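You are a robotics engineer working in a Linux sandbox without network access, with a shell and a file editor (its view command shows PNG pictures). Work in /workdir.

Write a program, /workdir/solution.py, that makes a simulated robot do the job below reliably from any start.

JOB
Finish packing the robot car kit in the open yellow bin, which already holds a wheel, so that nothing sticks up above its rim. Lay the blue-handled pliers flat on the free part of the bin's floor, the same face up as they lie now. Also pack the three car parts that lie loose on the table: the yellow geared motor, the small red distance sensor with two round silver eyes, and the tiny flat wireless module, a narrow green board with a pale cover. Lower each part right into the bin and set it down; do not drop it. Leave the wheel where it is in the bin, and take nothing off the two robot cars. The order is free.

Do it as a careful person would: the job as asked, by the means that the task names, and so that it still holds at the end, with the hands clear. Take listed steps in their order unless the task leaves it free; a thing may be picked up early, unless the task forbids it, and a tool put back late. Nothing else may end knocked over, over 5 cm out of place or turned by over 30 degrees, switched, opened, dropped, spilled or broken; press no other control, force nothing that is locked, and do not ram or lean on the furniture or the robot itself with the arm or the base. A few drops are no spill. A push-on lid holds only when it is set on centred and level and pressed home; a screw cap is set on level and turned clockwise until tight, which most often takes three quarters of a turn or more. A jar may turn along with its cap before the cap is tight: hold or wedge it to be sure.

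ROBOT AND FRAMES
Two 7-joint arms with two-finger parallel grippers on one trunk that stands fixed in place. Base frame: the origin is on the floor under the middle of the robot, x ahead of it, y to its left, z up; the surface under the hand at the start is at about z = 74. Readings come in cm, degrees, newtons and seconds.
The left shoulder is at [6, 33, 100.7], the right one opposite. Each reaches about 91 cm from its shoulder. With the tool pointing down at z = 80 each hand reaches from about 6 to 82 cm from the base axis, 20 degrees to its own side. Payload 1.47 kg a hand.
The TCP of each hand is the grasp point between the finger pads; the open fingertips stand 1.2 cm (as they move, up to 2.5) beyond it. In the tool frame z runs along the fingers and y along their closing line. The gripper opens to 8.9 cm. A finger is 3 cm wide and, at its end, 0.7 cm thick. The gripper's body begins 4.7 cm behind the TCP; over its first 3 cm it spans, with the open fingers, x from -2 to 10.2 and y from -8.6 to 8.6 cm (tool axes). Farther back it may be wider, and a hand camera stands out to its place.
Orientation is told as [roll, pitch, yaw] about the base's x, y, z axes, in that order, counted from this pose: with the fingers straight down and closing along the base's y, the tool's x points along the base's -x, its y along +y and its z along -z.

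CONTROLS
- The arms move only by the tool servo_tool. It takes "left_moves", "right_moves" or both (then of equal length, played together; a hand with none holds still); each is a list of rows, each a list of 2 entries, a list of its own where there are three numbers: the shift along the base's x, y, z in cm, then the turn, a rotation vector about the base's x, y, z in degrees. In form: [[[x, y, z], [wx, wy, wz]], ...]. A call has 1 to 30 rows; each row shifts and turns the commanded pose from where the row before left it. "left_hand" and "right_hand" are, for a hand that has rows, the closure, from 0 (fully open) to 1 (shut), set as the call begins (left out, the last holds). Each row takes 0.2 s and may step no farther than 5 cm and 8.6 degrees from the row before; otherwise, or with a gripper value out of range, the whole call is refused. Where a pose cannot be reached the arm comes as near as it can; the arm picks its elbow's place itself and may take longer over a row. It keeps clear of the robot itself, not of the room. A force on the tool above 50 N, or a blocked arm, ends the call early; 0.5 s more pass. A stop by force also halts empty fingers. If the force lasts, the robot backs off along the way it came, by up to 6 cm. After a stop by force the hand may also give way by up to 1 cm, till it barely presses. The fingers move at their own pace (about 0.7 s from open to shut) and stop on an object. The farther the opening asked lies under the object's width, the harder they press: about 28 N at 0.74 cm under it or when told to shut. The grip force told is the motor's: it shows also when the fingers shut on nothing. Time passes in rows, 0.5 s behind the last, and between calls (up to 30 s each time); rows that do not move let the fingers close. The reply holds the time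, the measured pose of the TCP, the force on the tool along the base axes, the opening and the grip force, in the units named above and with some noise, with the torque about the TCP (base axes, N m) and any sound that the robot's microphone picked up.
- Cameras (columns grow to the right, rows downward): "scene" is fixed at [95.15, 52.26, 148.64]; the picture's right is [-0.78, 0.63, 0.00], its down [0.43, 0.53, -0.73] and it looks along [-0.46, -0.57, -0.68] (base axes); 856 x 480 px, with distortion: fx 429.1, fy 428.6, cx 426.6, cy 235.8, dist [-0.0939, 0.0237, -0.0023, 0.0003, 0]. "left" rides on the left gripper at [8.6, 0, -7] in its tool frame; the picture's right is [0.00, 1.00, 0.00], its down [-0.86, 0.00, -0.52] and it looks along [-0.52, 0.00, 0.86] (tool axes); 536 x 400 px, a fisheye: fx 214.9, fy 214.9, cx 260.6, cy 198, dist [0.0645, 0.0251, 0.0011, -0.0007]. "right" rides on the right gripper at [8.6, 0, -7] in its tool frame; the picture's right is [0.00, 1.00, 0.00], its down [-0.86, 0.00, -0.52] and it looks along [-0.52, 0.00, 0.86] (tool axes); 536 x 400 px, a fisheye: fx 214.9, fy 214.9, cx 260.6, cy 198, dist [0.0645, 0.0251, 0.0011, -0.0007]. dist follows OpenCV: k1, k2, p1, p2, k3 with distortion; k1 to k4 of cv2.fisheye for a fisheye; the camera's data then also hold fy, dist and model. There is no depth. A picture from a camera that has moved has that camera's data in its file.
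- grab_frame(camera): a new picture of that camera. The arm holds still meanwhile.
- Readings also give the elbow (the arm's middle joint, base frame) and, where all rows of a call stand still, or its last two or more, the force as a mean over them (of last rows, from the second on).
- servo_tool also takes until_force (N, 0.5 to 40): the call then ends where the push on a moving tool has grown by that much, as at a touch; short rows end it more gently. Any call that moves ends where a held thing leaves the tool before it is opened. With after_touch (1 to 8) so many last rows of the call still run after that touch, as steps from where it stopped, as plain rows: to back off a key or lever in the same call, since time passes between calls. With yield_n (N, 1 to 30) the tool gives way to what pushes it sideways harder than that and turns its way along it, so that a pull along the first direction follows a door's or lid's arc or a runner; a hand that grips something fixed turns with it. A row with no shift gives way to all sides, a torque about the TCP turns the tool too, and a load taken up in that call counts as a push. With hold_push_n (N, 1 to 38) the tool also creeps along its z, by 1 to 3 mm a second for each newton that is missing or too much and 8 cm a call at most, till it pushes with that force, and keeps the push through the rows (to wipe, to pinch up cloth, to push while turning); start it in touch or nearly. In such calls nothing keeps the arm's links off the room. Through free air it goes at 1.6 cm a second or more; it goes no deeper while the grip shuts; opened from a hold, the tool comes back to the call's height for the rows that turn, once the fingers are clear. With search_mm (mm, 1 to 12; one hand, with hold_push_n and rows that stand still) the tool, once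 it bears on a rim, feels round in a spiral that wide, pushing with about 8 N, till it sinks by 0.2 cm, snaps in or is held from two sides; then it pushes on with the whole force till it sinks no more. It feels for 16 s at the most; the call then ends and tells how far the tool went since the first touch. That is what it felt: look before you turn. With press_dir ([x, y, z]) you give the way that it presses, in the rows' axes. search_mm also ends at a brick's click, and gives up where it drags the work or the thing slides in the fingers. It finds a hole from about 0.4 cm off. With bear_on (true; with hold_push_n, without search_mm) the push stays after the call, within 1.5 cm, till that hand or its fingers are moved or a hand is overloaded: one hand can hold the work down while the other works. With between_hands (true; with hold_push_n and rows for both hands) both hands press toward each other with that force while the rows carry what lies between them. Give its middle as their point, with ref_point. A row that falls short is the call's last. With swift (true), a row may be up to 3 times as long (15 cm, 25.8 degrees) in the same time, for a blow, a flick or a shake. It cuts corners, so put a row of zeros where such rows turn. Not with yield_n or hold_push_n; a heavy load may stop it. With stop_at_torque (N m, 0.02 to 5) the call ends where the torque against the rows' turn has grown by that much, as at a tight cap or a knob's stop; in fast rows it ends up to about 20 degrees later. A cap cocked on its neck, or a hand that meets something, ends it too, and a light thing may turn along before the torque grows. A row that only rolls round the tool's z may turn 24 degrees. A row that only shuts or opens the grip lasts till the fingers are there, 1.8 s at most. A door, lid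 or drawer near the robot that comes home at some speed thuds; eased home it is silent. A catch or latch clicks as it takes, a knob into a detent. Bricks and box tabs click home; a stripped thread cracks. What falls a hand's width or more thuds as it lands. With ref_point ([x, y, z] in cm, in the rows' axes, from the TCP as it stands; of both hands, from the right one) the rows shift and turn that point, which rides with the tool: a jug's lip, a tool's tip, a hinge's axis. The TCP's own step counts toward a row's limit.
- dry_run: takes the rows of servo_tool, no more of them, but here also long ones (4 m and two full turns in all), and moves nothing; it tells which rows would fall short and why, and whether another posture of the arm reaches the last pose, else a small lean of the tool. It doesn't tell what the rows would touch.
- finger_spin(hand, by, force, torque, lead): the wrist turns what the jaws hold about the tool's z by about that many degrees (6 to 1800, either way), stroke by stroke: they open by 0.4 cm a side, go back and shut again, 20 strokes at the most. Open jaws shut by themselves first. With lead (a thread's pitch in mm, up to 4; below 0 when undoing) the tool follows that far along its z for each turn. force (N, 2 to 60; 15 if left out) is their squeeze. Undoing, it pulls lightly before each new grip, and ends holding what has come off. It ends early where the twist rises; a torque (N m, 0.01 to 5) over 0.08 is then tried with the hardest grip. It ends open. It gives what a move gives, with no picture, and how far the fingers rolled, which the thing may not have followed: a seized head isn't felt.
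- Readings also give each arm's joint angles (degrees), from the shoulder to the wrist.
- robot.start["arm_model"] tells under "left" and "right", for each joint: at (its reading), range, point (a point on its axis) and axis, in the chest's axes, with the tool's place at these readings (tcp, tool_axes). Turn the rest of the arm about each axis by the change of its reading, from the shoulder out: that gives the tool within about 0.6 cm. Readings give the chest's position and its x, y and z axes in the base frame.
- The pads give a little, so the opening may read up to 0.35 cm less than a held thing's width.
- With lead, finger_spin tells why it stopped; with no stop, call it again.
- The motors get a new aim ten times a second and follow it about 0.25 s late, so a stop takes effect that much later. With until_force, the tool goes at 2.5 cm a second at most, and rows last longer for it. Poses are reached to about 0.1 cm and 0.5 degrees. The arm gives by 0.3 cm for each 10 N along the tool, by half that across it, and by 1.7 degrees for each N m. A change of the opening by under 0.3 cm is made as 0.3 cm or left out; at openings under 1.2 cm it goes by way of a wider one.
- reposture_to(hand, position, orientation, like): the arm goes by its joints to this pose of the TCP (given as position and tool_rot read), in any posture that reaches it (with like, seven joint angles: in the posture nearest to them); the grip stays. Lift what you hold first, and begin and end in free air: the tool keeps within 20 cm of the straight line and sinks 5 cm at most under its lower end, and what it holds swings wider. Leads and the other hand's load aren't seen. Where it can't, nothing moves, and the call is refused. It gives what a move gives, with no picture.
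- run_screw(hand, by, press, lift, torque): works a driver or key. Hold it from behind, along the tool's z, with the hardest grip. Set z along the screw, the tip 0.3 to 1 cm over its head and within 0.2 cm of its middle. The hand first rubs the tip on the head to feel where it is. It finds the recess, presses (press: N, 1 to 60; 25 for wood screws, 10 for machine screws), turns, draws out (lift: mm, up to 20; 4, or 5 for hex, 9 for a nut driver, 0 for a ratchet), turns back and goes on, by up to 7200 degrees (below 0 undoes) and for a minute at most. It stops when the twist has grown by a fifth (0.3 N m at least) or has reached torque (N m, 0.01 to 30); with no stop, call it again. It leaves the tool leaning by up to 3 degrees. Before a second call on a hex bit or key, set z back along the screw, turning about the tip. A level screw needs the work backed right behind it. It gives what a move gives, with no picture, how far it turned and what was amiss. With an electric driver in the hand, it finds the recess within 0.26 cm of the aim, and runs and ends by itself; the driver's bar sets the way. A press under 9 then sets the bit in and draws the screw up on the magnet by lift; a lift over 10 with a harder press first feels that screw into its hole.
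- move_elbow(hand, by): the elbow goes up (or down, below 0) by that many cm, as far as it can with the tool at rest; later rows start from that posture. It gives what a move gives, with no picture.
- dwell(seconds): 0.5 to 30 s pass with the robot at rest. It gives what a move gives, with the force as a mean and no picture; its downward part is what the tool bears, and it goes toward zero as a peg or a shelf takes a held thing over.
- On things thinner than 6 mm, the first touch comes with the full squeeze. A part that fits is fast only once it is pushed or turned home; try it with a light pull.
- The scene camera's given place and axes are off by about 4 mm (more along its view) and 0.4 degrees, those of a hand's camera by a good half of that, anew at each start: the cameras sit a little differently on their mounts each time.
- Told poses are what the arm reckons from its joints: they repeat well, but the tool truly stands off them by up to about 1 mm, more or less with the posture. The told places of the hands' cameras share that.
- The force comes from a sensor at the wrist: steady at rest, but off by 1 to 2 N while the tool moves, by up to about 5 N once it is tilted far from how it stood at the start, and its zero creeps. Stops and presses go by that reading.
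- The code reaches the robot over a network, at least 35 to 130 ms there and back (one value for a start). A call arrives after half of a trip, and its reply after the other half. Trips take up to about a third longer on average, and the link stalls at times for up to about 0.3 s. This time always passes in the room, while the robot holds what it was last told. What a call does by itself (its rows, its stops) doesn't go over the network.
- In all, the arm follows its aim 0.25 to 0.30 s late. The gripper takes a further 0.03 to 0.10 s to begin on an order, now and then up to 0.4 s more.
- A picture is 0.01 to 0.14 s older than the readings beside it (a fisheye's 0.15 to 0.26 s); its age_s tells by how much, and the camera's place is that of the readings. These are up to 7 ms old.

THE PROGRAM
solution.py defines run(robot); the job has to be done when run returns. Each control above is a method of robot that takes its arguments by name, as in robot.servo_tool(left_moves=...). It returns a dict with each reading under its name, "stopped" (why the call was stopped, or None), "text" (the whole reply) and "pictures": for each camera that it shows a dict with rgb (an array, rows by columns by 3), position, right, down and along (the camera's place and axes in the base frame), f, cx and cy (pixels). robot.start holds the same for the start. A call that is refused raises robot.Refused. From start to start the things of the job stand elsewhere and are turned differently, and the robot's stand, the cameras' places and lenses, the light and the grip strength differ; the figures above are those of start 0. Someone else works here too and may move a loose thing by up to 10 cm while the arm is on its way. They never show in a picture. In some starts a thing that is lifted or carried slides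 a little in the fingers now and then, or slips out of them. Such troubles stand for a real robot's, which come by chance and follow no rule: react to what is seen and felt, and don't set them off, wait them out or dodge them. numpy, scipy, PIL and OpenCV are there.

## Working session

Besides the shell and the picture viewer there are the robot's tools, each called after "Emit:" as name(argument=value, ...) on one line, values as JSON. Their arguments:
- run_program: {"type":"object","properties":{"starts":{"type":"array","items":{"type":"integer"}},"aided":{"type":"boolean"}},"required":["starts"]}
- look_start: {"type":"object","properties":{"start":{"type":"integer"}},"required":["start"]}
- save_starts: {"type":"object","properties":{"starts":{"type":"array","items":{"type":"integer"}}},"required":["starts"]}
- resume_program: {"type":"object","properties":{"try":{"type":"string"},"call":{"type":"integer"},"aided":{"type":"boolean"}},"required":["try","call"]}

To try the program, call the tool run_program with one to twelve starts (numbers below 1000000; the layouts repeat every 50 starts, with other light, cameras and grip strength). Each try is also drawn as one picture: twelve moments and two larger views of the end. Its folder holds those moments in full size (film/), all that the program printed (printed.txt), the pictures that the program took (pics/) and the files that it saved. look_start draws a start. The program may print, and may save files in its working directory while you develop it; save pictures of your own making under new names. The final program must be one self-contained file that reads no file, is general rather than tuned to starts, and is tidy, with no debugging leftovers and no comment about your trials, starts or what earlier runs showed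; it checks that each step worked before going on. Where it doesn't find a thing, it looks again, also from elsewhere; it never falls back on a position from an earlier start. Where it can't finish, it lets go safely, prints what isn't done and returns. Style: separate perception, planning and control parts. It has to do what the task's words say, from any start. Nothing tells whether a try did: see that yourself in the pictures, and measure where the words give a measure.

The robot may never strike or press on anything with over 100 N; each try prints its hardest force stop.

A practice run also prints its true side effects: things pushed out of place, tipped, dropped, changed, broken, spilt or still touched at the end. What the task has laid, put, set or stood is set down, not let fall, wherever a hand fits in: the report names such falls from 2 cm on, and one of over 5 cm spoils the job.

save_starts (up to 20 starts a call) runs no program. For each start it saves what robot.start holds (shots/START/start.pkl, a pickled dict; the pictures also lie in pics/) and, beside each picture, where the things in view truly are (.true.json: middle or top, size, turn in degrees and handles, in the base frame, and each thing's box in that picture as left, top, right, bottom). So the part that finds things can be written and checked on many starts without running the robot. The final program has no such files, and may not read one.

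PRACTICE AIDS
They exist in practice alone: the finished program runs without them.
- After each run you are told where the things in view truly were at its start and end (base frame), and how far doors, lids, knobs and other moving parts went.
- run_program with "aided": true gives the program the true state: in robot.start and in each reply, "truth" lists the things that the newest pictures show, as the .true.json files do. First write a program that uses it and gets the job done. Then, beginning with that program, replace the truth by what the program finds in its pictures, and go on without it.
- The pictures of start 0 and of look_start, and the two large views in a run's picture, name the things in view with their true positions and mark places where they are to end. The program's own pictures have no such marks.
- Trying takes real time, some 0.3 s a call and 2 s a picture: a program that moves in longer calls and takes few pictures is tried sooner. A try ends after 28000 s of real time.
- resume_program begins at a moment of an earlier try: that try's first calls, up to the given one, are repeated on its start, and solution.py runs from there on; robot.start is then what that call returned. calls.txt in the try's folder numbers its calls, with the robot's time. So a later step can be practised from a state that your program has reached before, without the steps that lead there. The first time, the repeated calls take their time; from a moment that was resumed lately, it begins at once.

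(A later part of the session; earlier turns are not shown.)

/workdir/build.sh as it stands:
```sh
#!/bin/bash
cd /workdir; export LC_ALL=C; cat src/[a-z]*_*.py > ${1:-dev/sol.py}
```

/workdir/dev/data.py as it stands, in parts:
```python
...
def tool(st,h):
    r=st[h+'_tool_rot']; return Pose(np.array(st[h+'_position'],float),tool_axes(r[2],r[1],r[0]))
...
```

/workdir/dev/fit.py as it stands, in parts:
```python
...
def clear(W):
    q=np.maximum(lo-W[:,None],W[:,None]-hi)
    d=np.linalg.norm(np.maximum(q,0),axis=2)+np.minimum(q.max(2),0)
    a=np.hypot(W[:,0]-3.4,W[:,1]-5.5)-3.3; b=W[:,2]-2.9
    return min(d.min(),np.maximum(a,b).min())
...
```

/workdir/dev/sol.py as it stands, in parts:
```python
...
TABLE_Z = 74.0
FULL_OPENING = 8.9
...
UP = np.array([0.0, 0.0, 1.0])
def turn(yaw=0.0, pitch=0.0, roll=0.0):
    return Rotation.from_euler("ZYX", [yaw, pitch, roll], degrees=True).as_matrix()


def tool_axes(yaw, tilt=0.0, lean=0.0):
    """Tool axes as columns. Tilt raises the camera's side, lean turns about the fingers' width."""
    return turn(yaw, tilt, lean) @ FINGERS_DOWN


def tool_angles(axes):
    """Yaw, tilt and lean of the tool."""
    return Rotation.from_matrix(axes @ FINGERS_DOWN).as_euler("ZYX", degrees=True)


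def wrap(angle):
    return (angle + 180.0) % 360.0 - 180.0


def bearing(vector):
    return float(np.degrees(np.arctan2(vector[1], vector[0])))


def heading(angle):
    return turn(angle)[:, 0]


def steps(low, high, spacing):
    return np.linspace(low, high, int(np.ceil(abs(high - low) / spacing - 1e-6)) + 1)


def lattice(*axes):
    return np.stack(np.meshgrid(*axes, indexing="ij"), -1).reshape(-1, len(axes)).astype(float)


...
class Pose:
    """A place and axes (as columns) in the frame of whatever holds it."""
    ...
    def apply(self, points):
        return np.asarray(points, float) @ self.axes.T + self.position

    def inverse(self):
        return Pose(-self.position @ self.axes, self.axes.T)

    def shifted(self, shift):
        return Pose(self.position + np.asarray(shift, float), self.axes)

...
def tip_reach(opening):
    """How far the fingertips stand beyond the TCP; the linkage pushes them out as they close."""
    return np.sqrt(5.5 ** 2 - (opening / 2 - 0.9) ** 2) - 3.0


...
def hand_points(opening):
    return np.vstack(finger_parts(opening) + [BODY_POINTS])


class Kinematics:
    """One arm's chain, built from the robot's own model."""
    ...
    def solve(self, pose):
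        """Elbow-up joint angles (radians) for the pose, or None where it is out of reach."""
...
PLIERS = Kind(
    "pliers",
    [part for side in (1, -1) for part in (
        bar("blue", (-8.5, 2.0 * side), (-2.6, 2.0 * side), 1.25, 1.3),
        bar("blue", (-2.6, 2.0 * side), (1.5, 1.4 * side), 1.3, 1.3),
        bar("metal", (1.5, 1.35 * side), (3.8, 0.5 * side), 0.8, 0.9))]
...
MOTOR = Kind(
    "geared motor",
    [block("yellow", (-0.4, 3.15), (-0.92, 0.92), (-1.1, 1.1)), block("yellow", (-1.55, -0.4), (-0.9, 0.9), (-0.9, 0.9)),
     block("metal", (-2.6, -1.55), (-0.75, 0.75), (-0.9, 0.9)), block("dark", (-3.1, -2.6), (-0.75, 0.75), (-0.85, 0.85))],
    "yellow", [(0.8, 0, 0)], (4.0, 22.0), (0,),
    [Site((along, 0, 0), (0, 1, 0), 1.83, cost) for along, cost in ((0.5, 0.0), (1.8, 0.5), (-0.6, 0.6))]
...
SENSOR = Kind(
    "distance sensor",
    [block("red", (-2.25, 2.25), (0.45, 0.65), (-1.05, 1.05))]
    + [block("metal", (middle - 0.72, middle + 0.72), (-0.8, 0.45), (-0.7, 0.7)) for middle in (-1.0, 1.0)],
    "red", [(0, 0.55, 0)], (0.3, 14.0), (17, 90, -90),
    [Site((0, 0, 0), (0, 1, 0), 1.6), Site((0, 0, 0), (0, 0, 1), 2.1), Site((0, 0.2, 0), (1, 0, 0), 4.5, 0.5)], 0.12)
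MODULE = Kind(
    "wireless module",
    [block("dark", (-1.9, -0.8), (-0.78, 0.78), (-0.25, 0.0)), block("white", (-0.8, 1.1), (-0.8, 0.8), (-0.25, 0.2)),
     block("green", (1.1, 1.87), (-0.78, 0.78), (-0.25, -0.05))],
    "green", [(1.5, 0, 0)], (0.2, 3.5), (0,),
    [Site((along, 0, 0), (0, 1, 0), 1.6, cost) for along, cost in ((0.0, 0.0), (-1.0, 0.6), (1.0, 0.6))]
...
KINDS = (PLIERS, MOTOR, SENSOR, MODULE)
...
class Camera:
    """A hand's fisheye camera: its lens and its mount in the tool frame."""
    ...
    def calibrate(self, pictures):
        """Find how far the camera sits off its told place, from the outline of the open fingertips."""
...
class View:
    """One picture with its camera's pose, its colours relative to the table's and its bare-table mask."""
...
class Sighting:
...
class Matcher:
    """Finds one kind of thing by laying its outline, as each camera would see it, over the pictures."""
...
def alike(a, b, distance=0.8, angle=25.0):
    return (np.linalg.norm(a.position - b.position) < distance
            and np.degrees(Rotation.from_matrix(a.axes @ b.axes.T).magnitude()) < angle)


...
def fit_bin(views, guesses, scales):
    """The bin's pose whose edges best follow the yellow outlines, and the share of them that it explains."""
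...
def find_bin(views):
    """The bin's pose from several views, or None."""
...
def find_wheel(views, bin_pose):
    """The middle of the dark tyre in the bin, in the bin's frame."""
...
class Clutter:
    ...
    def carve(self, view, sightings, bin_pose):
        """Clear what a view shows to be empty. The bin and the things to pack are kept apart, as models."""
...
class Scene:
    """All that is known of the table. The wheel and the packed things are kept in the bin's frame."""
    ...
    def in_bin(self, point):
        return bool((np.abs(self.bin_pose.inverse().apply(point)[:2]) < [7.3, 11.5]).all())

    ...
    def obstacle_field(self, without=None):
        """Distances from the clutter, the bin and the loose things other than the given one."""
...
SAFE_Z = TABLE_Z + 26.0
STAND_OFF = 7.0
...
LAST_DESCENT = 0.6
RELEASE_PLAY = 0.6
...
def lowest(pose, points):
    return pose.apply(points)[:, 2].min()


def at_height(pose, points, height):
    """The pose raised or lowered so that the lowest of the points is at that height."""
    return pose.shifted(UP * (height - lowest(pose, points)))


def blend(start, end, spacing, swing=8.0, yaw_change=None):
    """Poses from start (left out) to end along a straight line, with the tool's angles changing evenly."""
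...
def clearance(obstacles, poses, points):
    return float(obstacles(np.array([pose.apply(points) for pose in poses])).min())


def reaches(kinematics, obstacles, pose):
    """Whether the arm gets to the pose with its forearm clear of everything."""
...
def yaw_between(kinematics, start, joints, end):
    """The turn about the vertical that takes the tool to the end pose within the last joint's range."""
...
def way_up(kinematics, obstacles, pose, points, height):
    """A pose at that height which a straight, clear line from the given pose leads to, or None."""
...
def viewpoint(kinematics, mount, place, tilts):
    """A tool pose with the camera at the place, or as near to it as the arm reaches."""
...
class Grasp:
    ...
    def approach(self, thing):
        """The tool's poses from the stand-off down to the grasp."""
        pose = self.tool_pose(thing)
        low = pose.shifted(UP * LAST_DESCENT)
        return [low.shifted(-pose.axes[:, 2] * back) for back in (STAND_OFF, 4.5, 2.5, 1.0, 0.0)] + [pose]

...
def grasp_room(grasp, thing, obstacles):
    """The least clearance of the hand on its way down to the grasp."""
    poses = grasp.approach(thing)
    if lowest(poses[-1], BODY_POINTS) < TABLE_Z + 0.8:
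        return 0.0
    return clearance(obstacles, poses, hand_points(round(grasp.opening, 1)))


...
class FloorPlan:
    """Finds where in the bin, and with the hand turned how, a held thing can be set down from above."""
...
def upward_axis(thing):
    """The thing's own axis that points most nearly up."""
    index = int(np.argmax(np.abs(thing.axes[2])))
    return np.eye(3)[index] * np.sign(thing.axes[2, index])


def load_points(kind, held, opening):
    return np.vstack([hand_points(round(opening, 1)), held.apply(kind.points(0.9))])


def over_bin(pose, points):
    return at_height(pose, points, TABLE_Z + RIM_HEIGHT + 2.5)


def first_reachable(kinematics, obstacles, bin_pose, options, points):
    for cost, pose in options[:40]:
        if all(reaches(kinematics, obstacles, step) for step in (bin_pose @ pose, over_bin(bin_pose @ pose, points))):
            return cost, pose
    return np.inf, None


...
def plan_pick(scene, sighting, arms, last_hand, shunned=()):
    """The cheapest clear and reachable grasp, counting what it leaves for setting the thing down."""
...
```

View /workdir/pics/a.png

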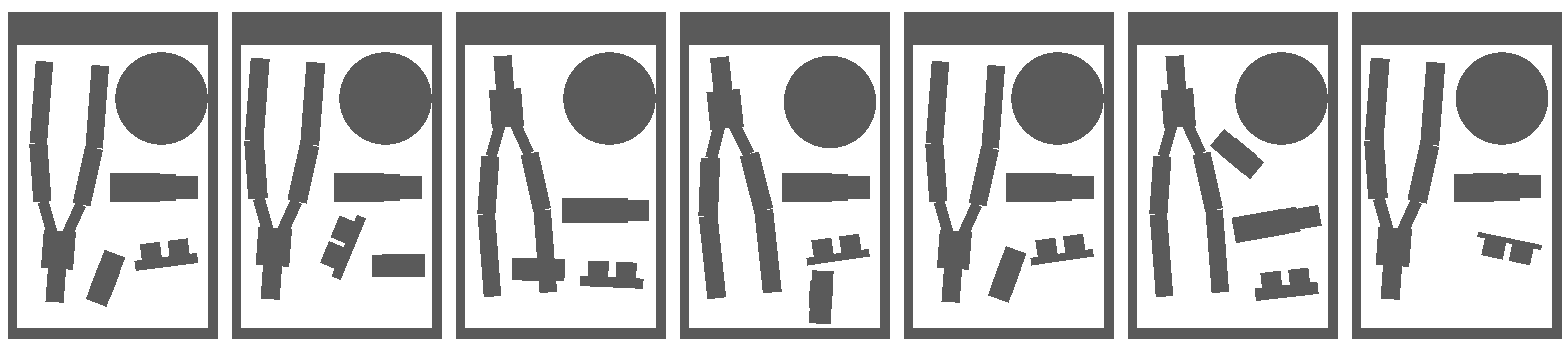

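```bash
cd /workdir; cat > src/h_control.py <<'E'

# ======================================================================================================
# Control
# ======================================================================================================

class Setback(Exception):
    """A step did not work out; the hand has to back off and the step be tried afresh."""


class Link:
    """The robot and its newest readings."""

    def __init__(self, robot):
        self.robot = robot
        self.readings = robot.start

    def call(self, control, **arguments):
        try:
            self.readings = getattr(self.robot, control)(**arguments)
        except self.robot.Refused as refusal:
            raise Setback(f"{control} was refused: {refusal}") from refusal
        return self.readings["stopped"]


class Arm:
    """One arm with its gripper and camera."""
    STILL = [[0.0, 0.0, 0.0], [0.0, 0.0, 0.0]]

    def __init__(self, link, name):
        self.link, self.name = link, name
        self.kinematics = Kinematics(link.robot.start, name)
        self.camera = Camera(link.robot.start["pictures"][name], self.pose)
        self.side = np.sign(self.kinematics.shoulder[1])

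    def reading(self, key):
        return np.array(self.link.readings[f"{self.name}_{key}"], float)

    @property
    def pose(self):
        return Pose(self.reading("position"), tool_axes(*self.reading("tool_rot")[::-1]))

    @property
    def joints(self):
        return np.radians(self.reading("joint angles"))

    @property
    def opening(self):
        return float(np.clip(self.reading("grip_width"), 0.0, FULL_OPENING))

    def servo(self, rows, **options):
        for first in range(0, len(rows), 30):
            stopped = self.link.call("servo_tool", **{f"{self.name}_moves": rows[first:first + 30]}, **options)
            if stopped:
                return stopped
        return None

    def follow(self, poses, **options):
        """Go through closely spaced poses; tells why the move was cut short, if it was."""
        rows = [[(b.position - a.position).tolist(), Rotation.from_matrix(b.axes @ a.axes.T).as_rotvec(degrees=True).tolist()]
                for a, b in zip([self.pose] + poses, poses)]
        return self.servo(rows, **options)

    def move(self, pose, spacing=3.5, yaw_change=None, **options):
        """Go straight to a pose and check that the tool got there."""
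        for _ in range(2):
            stopped = self.follow(blend(self.pose, pose, spacing, yaw_change=yaw_change), **options)
            if stopped:
                raise Setback(stopped)
            if alike(self.pose, pose, 0.25, 1.2):
                return
            yaw_change = None
        if not alike(self.pose, pose, 0.5, 2.5):
            raise Setback("the tool did not get to its pose")

    def swing(self, pose):
        """Go to a pose high above the table by the joints, ending with the elbow up."""
        joints = self.kinematics.solve(pose)
        if joints is None:
            raise Setback("a pose is out of reach")
        stopped = self.link.call("reposture_to", hand=self.name, position=pose.position.tolist(),
                                 orientation=tool_angles(pose.axes)[::-1].tolist(), like=np.degrees(joints).tolist())
        if stopped:
            raise Setback(stopped)

    def set_opening(self, opening):
        self.servo([self.STILL] * 2, **{f"{self.name}_hand": float(np.clip(1 - opening / FULL_OPENING, 0, 1))})

    def feel_down(self, depth, force):
        """Creep down until something is touched; tells whether it was."""
        return self.servo([[[0.0, 0.0, -0.08], [0.0, 0.0, 0.0]]] * int(np.ceil(depth / 0.08)), until_force=force) is not None

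    def picture(self):
        self.link.call("dwell", seconds=0.5)
        return self.link.robot.grab_frame(camera=self.name)["pictures"][self.name], self.pose, self.opening

    def look(self):
        return View(self.camera, *self.picture())

    def parking(self):
        return Pose(np.array([28.0, 45.0 * self.side, SAFE_Z + 10]), tool_axes(120 * self.side))


class Job:
    """Packs the things one after another, looking again and retrying wherever a step fails."""
    TRIES = 7
    SEEN = 0.55
    SURE = 0.7

    def __init__(self, robot):
        self.link = Link(robot)
        self.arms = {name: Arm(self.link, name) for name in ("left", "right")}
        self.matchers = {kind: Matcher(kind) for kind in KINDS}
        self.active = None
        self.scene = None
        self.mistakes = {kind: [] for kind in KINDS}

    # ---- moving about ----

    def use(self, name):
        """Give the table to one arm; the other waits at the side."""
        if self.active is not self.arms[name]:
            for arm in self.arms.values():
                if arm.name != name and not alike(arm.pose, arm.parking(), 2.0):
                    self.rise(arm)
                    arm.swing(arm.parking())
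            self.active = self.arms[name]
        return self.active

    def rise(self, arm):
        """Take the hand up to where it can swing freely."""
        points = hand_points(round(arm.opening, 1))
        if lowest(arm.pose, points) < SAFE_Z - 0.6:
            top = self.scene and way_up(arm.kinematics, self.scene.obstacle_field(), arm.pose, points, SAFE_Z)
            arm.move(top or at_height(arm.pose, points, SAFE_Z))

    def picture_from(self, arm, place, tilts):
        """A picture with the camera high above the table, or None where the arm cannot get there."""
        pose = viewpoint(arm.kinematics, arm.camera.mount, np.asarray(place, float), tilts)
        if pose is None:
            return None
        self.use(arm.name)
        self.rise(arm)
        if arm.opening < FULL_OPENING - 0.5:
            arm.set_opening(FULL_OPENING)
        try:
            arm.swing(pose)
        except Setback:
            return None
        return arm.picture()

    def nearest_arm(self, place):
        return min(self.arms.values(), key=lambda arm: np.linalg.norm(place - arm.kinematics.shoulder))

    # ---- finding things ----

    def sweep(self, arm):
        """Pictures of this arm's half of the table."""
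        for x, y in ((42, 37), (63, 37), (84, 37), (84, 12), (63, 12), (42, 12)):
            picture = self.picture_from(arm, [x, y * arm.side, SAFE_Z + 13], (15, 0, 31) if x < 50 else (31, 40))
            if picture is not None:
                yield picture

    def survey(self):
        """Calibrate the cameras, find the bin and the things, and map the free room."""
        first = {name: (self.link.robot.start["pictures"][name], arm.pose, arm.opening) for name, arm in self.arms.items()}
        views = []
        for arm in self.arms.values():
            pictures = [first[arm.name], *self.sweep(arm)]
            arm.camera.calibrate([picture for picture, _, _ in pictures])
            views += [View(arm.camera, *picture) for picture in pictures]
        bin_pose = find_bin(views)
        if bin_pose is None:
            raise Setback("the bin is not to be seen")
        self.scene = Scene(bin_pose, find_wheel(views, bin_pose))
        for kind in KINDS:
            self.spot(kind, views)
        for view in views:
            self.map(view)

    def spot(self, kind, views, near=None):
        """Note the best sighting of a thing on the table in the views; tells whether there is one."""
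        def allowed(place):
            return (not self.scene.in_bin(place) and (near is None or np.linalg.norm(place - near) < 16)
                    and all(np.linalg.norm(place - wrong) > 3.5 for wrong in self.mistakes[kind]))

        found = self.matchers[kind].search(views, allowed)
        if found and found[0].score > self.SEEN:
            self.scene.loose[kind] = found[0]
            return True
        return False

    def map(self, view):
        self.scene.clutter.carve(view, self.scene.loose.values(), self.scene.bin_pose)

    def look_around(self, sighting):
        """Views from above and about a thing, one at a time, that show more of the room around it."""
        place = sighting.pose.position
        arm = self.nearest_arm(place)
        axes = turn(bearing(place - arm.kinematics.shoulder))
        for offset in ((0, 0), (6, 9), (6, -9), (-10, 8), (-10, -8), (12, 0)):
            picture = self.picture_from(arm, (place + axes @ [*offset, 0]) * [1, 1, 0] + UP * (SAFE_Z + 11), (31, 45, 15, 0))
            if picture is not None:
                view = View(arm.camera, *picture)
                self.map(view)
                yield view

    def search(self, kind):
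        """Look for a thing that is not where it was thought to be."""
        for arm in sorted(self.arms.values(), key=lambda arm: arm is not self.active):
            views = [View(arm.camera, *picture) for picture in self.sweep(arm)]
            if self.spot(kind, views) and self.scene.loose[kind].score > self.SURE:
                return
        if kind not in self.scene.loose:
            raise Setback("it is not to be seen")

    def measure_bin(self, view):
        pose, share = fit_bin([view], [self.scene.bin_pose], (1.0, 0.2))
        if share < 0.6:
            raise Setback("the bin is not where it was")
        self.scene.bin_pose = pose

    # ---- handling one thing ----

    def plan(self, kind, shunned):
        """Plan a pick, looking at the thing's surroundings from more sides while they seem tight."""
        chains = {name: arm.kinematics for name, arm in self.arms.items()}
        views = self.look_around(self.scene.loose[kind])
        while True:
            plan = plan_pick(self.scene, self.scene.loose[kind], chains, self.active.name, shunned)
            if plan is not None and plan.strain < 1.2 and plan.target is not None:
                return plan
            if not list(itertools.islice(views, 3)):
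                break
        if plan is None:
            raise Setback("there is no room for the hand at it")
        return plan

    def close_in(self, arm, plan):
        """Bring the hand to the stand-off and return the thing's pose as seen from there."""
        grasp, kind = plan.grasp, plan.grasp.kind
        expected = self.scene.loose[kind].pose
        self.rise(arm)
        arm.swing(plan.entry)
        arm.set_opening(grasp.opening)
        arm.move(grasp.approach(expected)[0])
        view = arm.look()
        del self.scene.loose[kind]
        if not self.spot(kind, [view], expected.position):
            raise Setback("it is no longer there")
        self.map(view)
        thing = self.scene.loose[kind].pose
        if not alike(thing, expected, 1.5, 15.0):
            raise Setback("it lies otherwise than thought")
        if grasp_room(grasp, thing, self.scene.obstacle_field(kind)) < 0.1:
            raise Setback("the hand has no room there")
        return thing

    def pinch(self, arm, grasp, thing):
        """Go down until the fingertips touch the surface, then close on the thing and lift it a little."""
        poses = grasp.approach(thing)
        try:
            arm.move(poses[0])
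            arm.move(poses[-2], 0.5, until_force=5.0)
            touched = arm.feel_down(LAST_DESCENT + 0.5, 2.5)
            if not touched or arm.pose.position[2] > poses[-1].position[2] + 0.3:
                raise Setback("the fingertips did not meet the surface where it should be")
            growth = (tip_reach(grasp.site.width) - tip_reach(grasp.opening)) * -poses[-1].axes[2, 2]
            arm.servo([[[0.0, 0.0, 0.1 + max(growth, 0.0)], [0.0, 0.0, 0.0]]])
            arm.set_opening(0.0)
            if abs(arm.opening - grasp.site.width) > 0.55:
                raise Setback(f"the fingers closed to {arm.opening:.1f} cm")
        except Setback:
            arm.set_opening(max(grasp.opening, arm.opening + RELEASE_PLAY))
            arm.move(poses[-2])
            arm.move(poses[0])
            raise
        held = arm.pose.inverse() @ poses[-1] @ grasp.held(thing)
        del self.scene.loose[grasp.kind]
        arm.move(poses[-2], 0.5)
        arm.move(poses[0], 2.0)
        return held.shifted([0, -held.apply(grasp.site.point)[1], 0])

    def carry(self, arm, points, goal):
        """Take the load to the goal on the lowest way that is clear."""
        obstacles = self.scene.obstacle_field()
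        for height in steps(lowest(goal, points), SAFE_Z, 3.5):
            start = way_up(arm.kinematics, obstacles, arm.pose, points, height)
            end = way_up(arm.kinematics, obstacles, goal, points, height)
            if start is None or end is None:
                continue
            yaw_change = yaw_between(arm.kinematics, arm.pose, arm.joints, end)
            if clearance(obstacles, blend(start, end, 2.0, yaw_change=yaw_change), points) > 1.5:
                arm.move(start, 3.0)
                arm.move(end, 3.0, yaw_change)
                arm.move(goal, 3.0)
                return
        raise Setback("there is no clear way to carry it")

    def lower(self, arm, pose, reach=0.6):
        """Lower the load until it bears on something; tells how far above the given pose that was."""
        arm.move(pose.shifted(UP * 0.8), 0.5, until_force=6.0)
        if not arm.feel_down(0.8 + reach, 3.0):
            raise Setback("it found nothing to rest on")
        return arm.pose.position[2] - pose.position[2]

    def stow(self, arm, plan, held, up):
        """Carry the held thing into the bin, set it down and take the hand out."""
        kind, width = plan.grasp.kind, arm.opening
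        points = load_points(kind, held, width)
        self.carry(arm, points, over_bin(self.scene.bin_pose @ plan.target, points))
        self.measure_bin(arm.look())
        options = FloorPlan(self.scene, kind).options(held, width, up, plan.level)
        options = [option for option in options if alike(option[1], plan.target, 20.0, 25.0)]
        _, target = first_reachable(arm.kinematics, self.scene.obstacle_field(), self.scene.bin_pose, options, points)
        pose = self.scene.bin_pose @ (target or plan.target)
        arm.move(over_bin(pose, points))
        early = self.lower(arm, pose, plan.level + 0.2)
        print("early", early)
        self.scene.packed[kind] = self.scene.bin_pose.inverse() @ arm.pose @ held
        arm.set_opening(width + RELEASE_PLAY)
        arm.move(over_bin(arm.pose, hand_points(round(arm.opening, 1))), 2.0)

    def bring_out(self, arm, plan, held):
        """Move the held thing to an open place near by, where it can be taken in a better way."""
        kind, width = plan.grasp.kind, arm.opening
        points = load_points(kind, held, width)
        pose = open_place(self.scene, arm.kinematics, arm.pose, held, points)
        if pose is None:
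            raise Setback("there is no open place for it")
        self.carry(arm, points, pose.shifted(UP * 4.0))
        self.lower(arm, pose)
        self.scene.loose[kind] = Sighting(kind, arm.pose @ held, 1.0)
        arm.set_opening(min(width + 2.0, FULL_OPENING))
        arm.move(arm.pose.shifted(UP * 0.5 - arm.pose.axes[:, 2] * STAND_OFF), 2.0)

    def pack(self, kind):
        shunned = []
        for _ in range(self.TRIES):
            try:
                if kind not in self.scene.loose:
                    self.search(kind)
                plan = self.plan(kind, shunned)
                arm = self.use(plan.hand)
                thing = self.close_in(arm, plan)
                held = self.pinch(arm, plan.grasp, thing)
                if plan.target is None:
                    self.bring_out(arm, plan, held)
                else:
                    self.stow(arm, plan, held, upward_axis(thing))
                    return
            except Setback as setback:
                print(f"{kind.name}: {setback}")

    def run(self):
        self.survey()
        for kind in KINDS:
            self.pack(kind)
        self.rise(self.active)
        self.active.swing(self.active.parking())


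def run(robot):
    Job(robot).run()
E
cat >> src/g_plan.py <<'E'

def open_place(scene, kinematics, tool, held, points):
    """A pose near by that sets the held thing down in the open, with the tool turned as it is."""
    obstacles, clutter = scene.obstacle_field(), scene.clutter
    thing = (tool @ held).position
    margin = ndimage.distance_transform_edt(clutter.table) * clutter.CELL
    room = np.minimum(obstacles.values[:, :, 12:].min(2) / 1.6, np.minimum(obstacles.values.min(2), margin))[::3, ::3].ravel()
    places = lattice(clutter.axes[0][::3], clutter.axes[1][::3], [thing[2]])
    stretch = np.linalg.norm((places - kinematics.shoulder)[:, :2], axis=1)
    costs = (np.maximum(0, 6.5 - room) ** 2 + 0.1 * np.linalg.norm(places - thing, axis=1)
             + 0.5 * np.maximum(0, stretch - 66) + 0.5 * np.maximum(0, 40 - stretch))
    for index in np.argsort(costs)[:300]:
        pose = at_height(tool.shifted(places[index] - thing), points, TABLE_Z)
        if room[index] > 3 and clearance(obstacles, [pose], points) > 1.5 and reaches(kinematics, obstacles, pose):
            return pose
    return None

E
cat > dev/hooks.py <<'E'

# ---------------- DEV HOOKS ----------------
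import pickle as _pk, time as _tm
np.set_printoptions(precision=2, suppress=True, linewidth=170)
_T = {}
_N = [0]
_t0 = _tm.process_time()
def _log(self, *a):
    link = getattr(self, 'link', self)
    print('[%5.1f|%3.0f]' % (link.readings['t'], _tm.process_time() - _t0), *a)
def _true(kind):
    t = _T.get(kind.name)
    if t is None: return None
    x, y = t['centre'][:2]
    if kind is PLIERS:
        p = np.array([x, y, 0]) + 0.78 * heading(t['yaw'] + 90); x, y = p[:2]
    return Pose(np.array([x, y, t['centre'][2]]), turn(t['yaw'] + {MOTOR: 90, SENSOR: 3, MODULE: -14}.get(kind, 0)))
def _cmp(kind, pose):
    t = _true(kind)
    return '' if t is None else 'err %s %.0f tilt %s' % (pose.position - t.position, wrap(bearing(pose.axes[:, 0]) - bearing(t.axes[:, 0])), _T[kind.name]['tilt'])
def _picture(self):
    self.link.call("dwell", seconds=0.5)
    r = self.link.robot.grab_frame(camera=self.name)
    for t in r.get('truth') or []:
        if 'centre' in t: _T[t['name']] = t
    p = r['pictures'][self.name]
    _pk.dump(dict(p, hand=self.name, tool=(self.pose.position, self.pose.axes), w=self.opening, truth=r.get('truth'), stage=_STAGE[-1]), open('v%03d.pkl' % _N[0], 'wb')); _N[0] += 1
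    return p, self.pose, self.opening
Arm.picture = _picture
_STAGE = ['']
def _wrap(cls, name, after=None):
    f = getattr(cls, name)
    def g(self, *a, **k):
        _STAGE.append(name)
        try: r = f(self, *a, **k)
        finally: _STAGE.pop()
        if after:
            m = after(self, r, *a, **k)
            if m is not None: _log(self, name, m)
        return r
    setattr(cls, name, g)
def _plan(self, p, *a):
    g = p.grasp
    return '%s %s site %s flip %d skew %d tilt %d lean %d play %.1f strain %.2f cost %.2f lvl %.1f -> %s' % (g.kind.name[:6], p.hand, np.array(g.site.point[:2] + (g.site.width,)), g.flip, g.skew, g.tilt, g.lean, g.play, p.strain, p.cost, p.level, 'FETCH' if p.target is None else '%s %s' % (p.target.position[:2], tool_angles(p.target.axes)))
def _binerr(self):
    b = self.scene.bin_pose; t = _T.get('parts bin')
    return '%s %.1f %s' % (b.position[:2], bearing(b.axes[:, 0]), '' if t is None else 'true %s %s' % (t['centre'][:2], t['yaw']))
_wrap(Job, 'survey', lambda s, r: _binerr(s) + ' wheel %s ' % s.scene.wheel + ' | '.join('%s %.2f %s' % (k.name[:4], v.score, v.pose.position[:2]) for k, v in s.scene.loose.items()))
_wrap(Job, 'plan', _plan)
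_wrap(Job, 'search', lambda s, r, k: '%.2f %s' % (s.scene.loose[k].score, s.scene.loose[k].pose.position))
_wrap(Job, 'close_in', lambda s, r, arm, p: '#%d %.2f %s' % (_N[0] - 1, s.scene.loose[p.grasp.kind].score, _cmp(p.grasp.kind, r)))
_wrap(Job, 'pinch', lambda s, r, arm, *a: 'w %.2f held %s F %s' % (arm.opening, r.position, arm.reading('force')))
_wrap(Job, 'carry', lambda s, r, arm, *a: 'w %.2f q %s' % (arm.opening, arm.reading('joint angles').round()))
_wrap(Job, 'measure_bin', lambda s, r, *a: '#%d ' % (_N[0] - 1) + _binerr(s))
_wrap(Job, 'lower', lambda s, r, arm, *a, **k: '%s F %s T %s' % (r, arm.reading('force'), arm.reading('ft_torque')))
_wrap(Job, 'stow')
_wrap(Job, 'bring_out', lambda *a: '')
E
cat > try.sh <<'E'
#!/bin/bash
cd /workdir; ./build.sh; cat dev/sol.py dev/hooks.py > solution.py; python3 -c "import solution"
E
chmod +x try.sh; ./try.sh
```

```text
(no output)
```

Emit:
run_program(starts=[0], aided=true)

```text
start 0: the program ran to its end; ended at 1073 s after 846 calls; force stops 0; side effects: pliers tipped; spare motor was dropped, not set down; b sonar was dropped, not set down; a radio was dropped, not set down; pliers was dropped, not set down; pliers doesn't lie flat; picture: runs/011_start0/film.png
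truly, at the start (base frame, cm): pliers middle [70.7, 2.8, 74.8], turned 136.0 degrees; parts bin top [46.0, 10.0, 74.4], turned 0.0 degrees; wireless module middle [76.0, 24.9, 74.3], turned 48.0 degrees; parts bin middle [46.0, 10.0, 80.2], turned 0.0 degrees; geared motor middle [44.5, -20.7, 75.1], turned -172.0 degrees; distance sensor middle [79.8, -9.9, 74.9], turned 125.0 degrees; spare wheel middle [49.4, 15.5, 75.6], turned -90.0 degrees
truly, at the end (base frame, cm): pliers middle [47.3, 11.9, 76.8], turned -81.0 degrees; parts bin top [45.8, 9.9, 74.4], turned 0.0 degrees; wireless module middle [40.2, 12.8, 74.7], turned 108.0 degrees; parts bin middle [45.8, 9.9, 80.2], turned 0.0 degrees; geared motor middle [43.5, 16.0, 75.3], turned 71.0 degrees; distance sensor middle [40.8, 1.1, 75.4], turned -78.0 degrees; kitchen scale tare button middle [42.4, 68.5, 75.9], slid to -0.0 (shut 0.0, open 0.2)
truly, parts that move: kitchen scale tare button slides from 0 (shut) to 2 (open) mm: -0 at the start, -0 to -0 on the way, -0 at the end; tester plunger slides from 0 (shut) to 8 (open) mm: -0 at the start, -0 to -0 on the way, -0 at the end; test wheel turns from 0 (shut) to 360 (open) degrees: -0 at the start, -0 to -0 on the way, -0 at the end; voltage dial turns from 0 (shut) to 270 (open) degrees: 0 at the start, 0 to 0 on the way, 0 at the end; supply switch turns from -12 (shut) to 12 (open) degrees: -12 at the start, -12 to -12 on the way, -12 at the end; drive wheel turns from 0 (shut) to 360 (open) degrees: -0 at the start, -0 to -0 on the way, -0 at the end
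rain 0.72 cost 1.87 lvl 0.4 -> [-2.75  4.5 ] [-30.  30.  15.]
[348.2| 36] close_in #86 0.77 err [-0.1   0.02  0.  ] 0 tilt 0
geared motor: the fingers closed to 0.0 cm
[361.9| 46] plan geared right site [0.5  0.   1.83] flip -1 skew 0 tilt 30 lean 0 play 1.0 strain 0.72 cost 1.87 lvl 0.4 -> [-2.75  4.5 ] [-30.  30.  15.]
geared motor: it lies otherwise than thought
[378.9| 58] plan geared right site [0.5  0.   1.83] flip -1 skew 0 tilt 30 lean 0 play 1.0 strain 0.72 cost 1.91 lvl 0.4 -> [-2.75  4.5 ] [-30.  30.  15.]
[397.6| 59] close_in #88 0.78 err [-0.03  0.04  0.  ] 0 tilt 0
[410.5| 59] pinch w 1.83 held [-0.03 -0.    2.19] F [ 0.  -0.2 -0.1]
[416.0| 59] carry w 1.83 q [  23.   26.   23.   99.   29.   54. -120.]
[417.1| 59] measure_bin #89 [45.78  9.96] 0.1 true [45.8, 9.9] 0.0
geared motor: stopped in row 28 (right hand): the force on the tool changed by as much as was asked; the commanded pose now lies on the row's line, as far along as the tool got
geared motor: it is not to be seen
geared motor: it is not to be seen
geared motor: it is not to be seen
geared motor: it is not to be seen
[588.8| 72] plan distan right site [0.  0.  1.6] flip -1 skew 0 tilt 10 lean -20 play 1.0 strain 0.81 cost 1.49 lvl 0.4 -> [-3.5  4. ] [ 0. 10. 20.]
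[604.5| 73] close_in #138 0.88 err [ 0.11 -0.06  0.  ] -1 tilt 17
[618.3| 73] pinch w 1.56 held [-0.34  0.    2.94] F [-0.2  0.1  0.4]
[628.7| 73] carry w 1.53 q [  -5.   35.   61.  102.  -13.   50. -122.]
distance sensor: the bin is not where it was
[675.8| 76] search 0.55 [101.25   9.46  74.9 ]
distance sensor: there is no room for the hand at it
distance sensor: there is no room for the hand at it
distance sensor: there is no room for the hand at it
distance sensor: there is no room for the hand at it
distance sensor: there is no room for the hand at it
distance sensor: there is no room for the hand at it
[786.2|133] plan wirele left site [0.  0.  1.6] flip -1 skew 0 tilt 0 lean 0 play 1.0 strain 0.00 cost 1.11 lvl 0.4 -> [-3.25  3.5 ] [ 0.  5. 15.]
[808.1|134] close_in #170 0.57 err [-0.16 -0.11 -0.05] -2 tilt 0
[820.8|134] pinch w 1.59 held [-0.02  0.    2.31] F [ 1.  -1.  -0.4]
[826.9|134] carry w 1.59 q [  19.    2.   15.  122.  -11.   69. -142.]
wireless module: the bin is not where it was
wireless module: it is not to be seen
wireless module: it is not to be seen
wireless module: it is not to be seen
wireless module: it is not to be seen
wireless module: it is not to be seen
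wireless module: it is not to be seen
```

```bash
cd /workdir && ls && wc -l src/* && ls runs | tail -5 && ls runs/011_start0 | head -30 && head -c 9000 runs/011_start0/printed.txt
```

```text
build.sh
dev
pics
runs
shots
solution.py
src
start0
truth.py
try.sh
   16 src/a_head.py
  171 src/b_geometry.py
  108 src/bb_things.py
  131 src/c_view.py
  174 src/d_match.py
   77 src/e_bin.py
  130 src/f_space.py
  331 src/g_plan.py
  363 src/h_control.py
 1501 total
010_start3
010_start4
010_start6
010_start8
011_start0
calls.txt
film
film.png
pics
printed.txt
solution.py
v000.pkl
v001.pkl
v002.pkl
v003.pkl
v004.pkl
v005.pkl
v006.pkl
v007.pkl
v008.pkl
v009.pkl
v010.pkl
v011.pkl
v012.pkl
v013.pkl
v014.pkl
v015.pkl
v016.pkl
v017.pkl
v018.pkl
v019.pkl
v020.pkl
v021.pkl
v022.pkl
v023.pkl
[ 42.9| 10] survey [46.    9.86] 0.0 true [46.0, 10.0] 0.0 wheel [3.5 5.5] plie 0.89 [70.13  2.24] | gear 0.77 [ 44.55 -20.65] | dist 0.90 [79.96 -9.95] | wire 0.77 [76.12 24.75]
[ 42.9| 17] plan pliers right site [-2.    1.92  1.44] flip 1 skew 0 tilt 10 lean 10 play 0.6 strain 0.61 cost 4.77 lvl 0.4 -> [-1.   1.5] [80. 10. 10.]
[ 66.7| 18] close_in #12 0.90 err [-0.27  0.05  0.  ] 1 tilt 1
[ 79.8| 18] pinch w 1.44 held [1.92 1.62 3.01] F [-0.1 -0.2 -1.4]
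[ 88.9| 18] carry w 1.35 q [ 72.  46. -42.  66.  29.  92. 134.]
[ 89.9| 18] measure_bin #13 [45.97  9.95] -0.1 true [46.0, 10.0] 0.0
pliers: stopped in row 6 (right hand): the force on the tool changed by as much as was asked; the commanded pose now lies on the row's line, as far along as the tool got
pliers: it is not to be seen
pliers: it is not to be seen
pliers: it is not to be seen
pliers: it is not to be seen
pliers: it is not to be seen
pliers: it is not to be seen
[330.7| 35] plan geared right site [0.5  0.   1.83] flip -1 skew 0 tilt 30 lean 0 play 1.0 strain 0.72 cost 1.87 lvl 0.4 -> [-2.75  4.5 ] [-30.  30.  15.]
[348.2| 36] close_in #86 0.77 err [-0.1   0.02  0.  ] 0 tilt 0
geared motor: the fingers closed to 0.0 cm
[361.9| 46] plan geared right site [0.5  0.   1.83] flip -1 skew 0 tilt 30 lean 0 play 1.0 strain 0.72 cost 1.87 lvl 0.4 -> [-2.75  4.5 ] [-30.  30.  15.]
geared motor: it lies otherwise than thought
[378.9| 58] plan geared right site [0.5  0.   1.83] flip -1 skew 0 tilt 30 lean 0 play 1.0 strain 0.72 cost 1.91 lvl 0.4 -> [-2.75  4.5 ] [-30.  30.  15.]
[397.6| 59] close_in #88 0.78 err [-0.03  0.04  0.  ] 0 tilt 0
[410.5| 59] pinch w 1.83 held [-0.03 -0.    2.19] F [ 0.  -0.2 -0.1]
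[416.0| 59] carry w 1.83 q [  23.   26.   23.   99.   29.   54. -120.]
[417.1| 59] measure_bin #89 [45.78  9.96] 0.1 true [45.8, 9.9] 0.0
geared motor: stopped in row 28 (right hand): the force on the tool changed by as much as was asked; the commanded pose now lies on the row's line, as far along as the tool got
geared motor: it is not to be seen
geared motor: it is not to be seen
geared motor: it is not to be seen
geared motor: it is not to be seen
[588.8| 72] plan distan right site [0.  0.  1.6] flip -1 skew 0 tilt 10 lean -20 play 1.0 strain 0.81 cost 1.49 lvl 0.4 -> [-3.5  4. ] [ 0. 10. 20.]
[604.5| 73] close_in #138 0.88 err [ 0.11 -0.06  0.  ] -1 tilt 17
[618.3| 73] pinch w 1.56 held [-0.34  0.    2.94] F [-0.2  0.1  0.4]
[628.7| 73] carry w 1.53 q [  -5.   35.   61.  102.  -13.   50. -122.]
distance sensor: the bin is not where it was
[675.8| 76] search 0.55 [101.25   9.46  74.9 ]
distance sensor: there is no room for the hand at it
distance sensor: there is no room for the hand at it
distance sensor: there is no room for the hand at it
distance sensor: there is no room for the hand at it
distance sensor: there is no room for the hand at it
distance sensor: there is no room for the hand at it
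[786.2|133] plan wirele left site [0.  0.  1.6] flip -1 skew 0 tilt 0 lean 0 play 1.0 strain 0.00 cost 1.11 lvl 0.4 -> [-3.25  3.5 ] [ 0.  5. 15.]
[808.1|134] close_in #170 0.57 err [-0.16 -0.11 -0.05] -2 tilt 0
[820.8|134] pinch w 1.59 held [-0.02  0.    2.31] F [ 1.  -1.  -0.4]
[826.9|134] carry w 1.59 q [  19.    2.   15.  122.  -11.   69. -142.]
wireless module: the bin is not where it was
wireless module: it is not to be seen
wireless module: it is not to be seen
wireless module: it is not to be seen
wireless module: it is not to be seen
wireless module: it is not to be seen
wireless module: it is not to be seen
```

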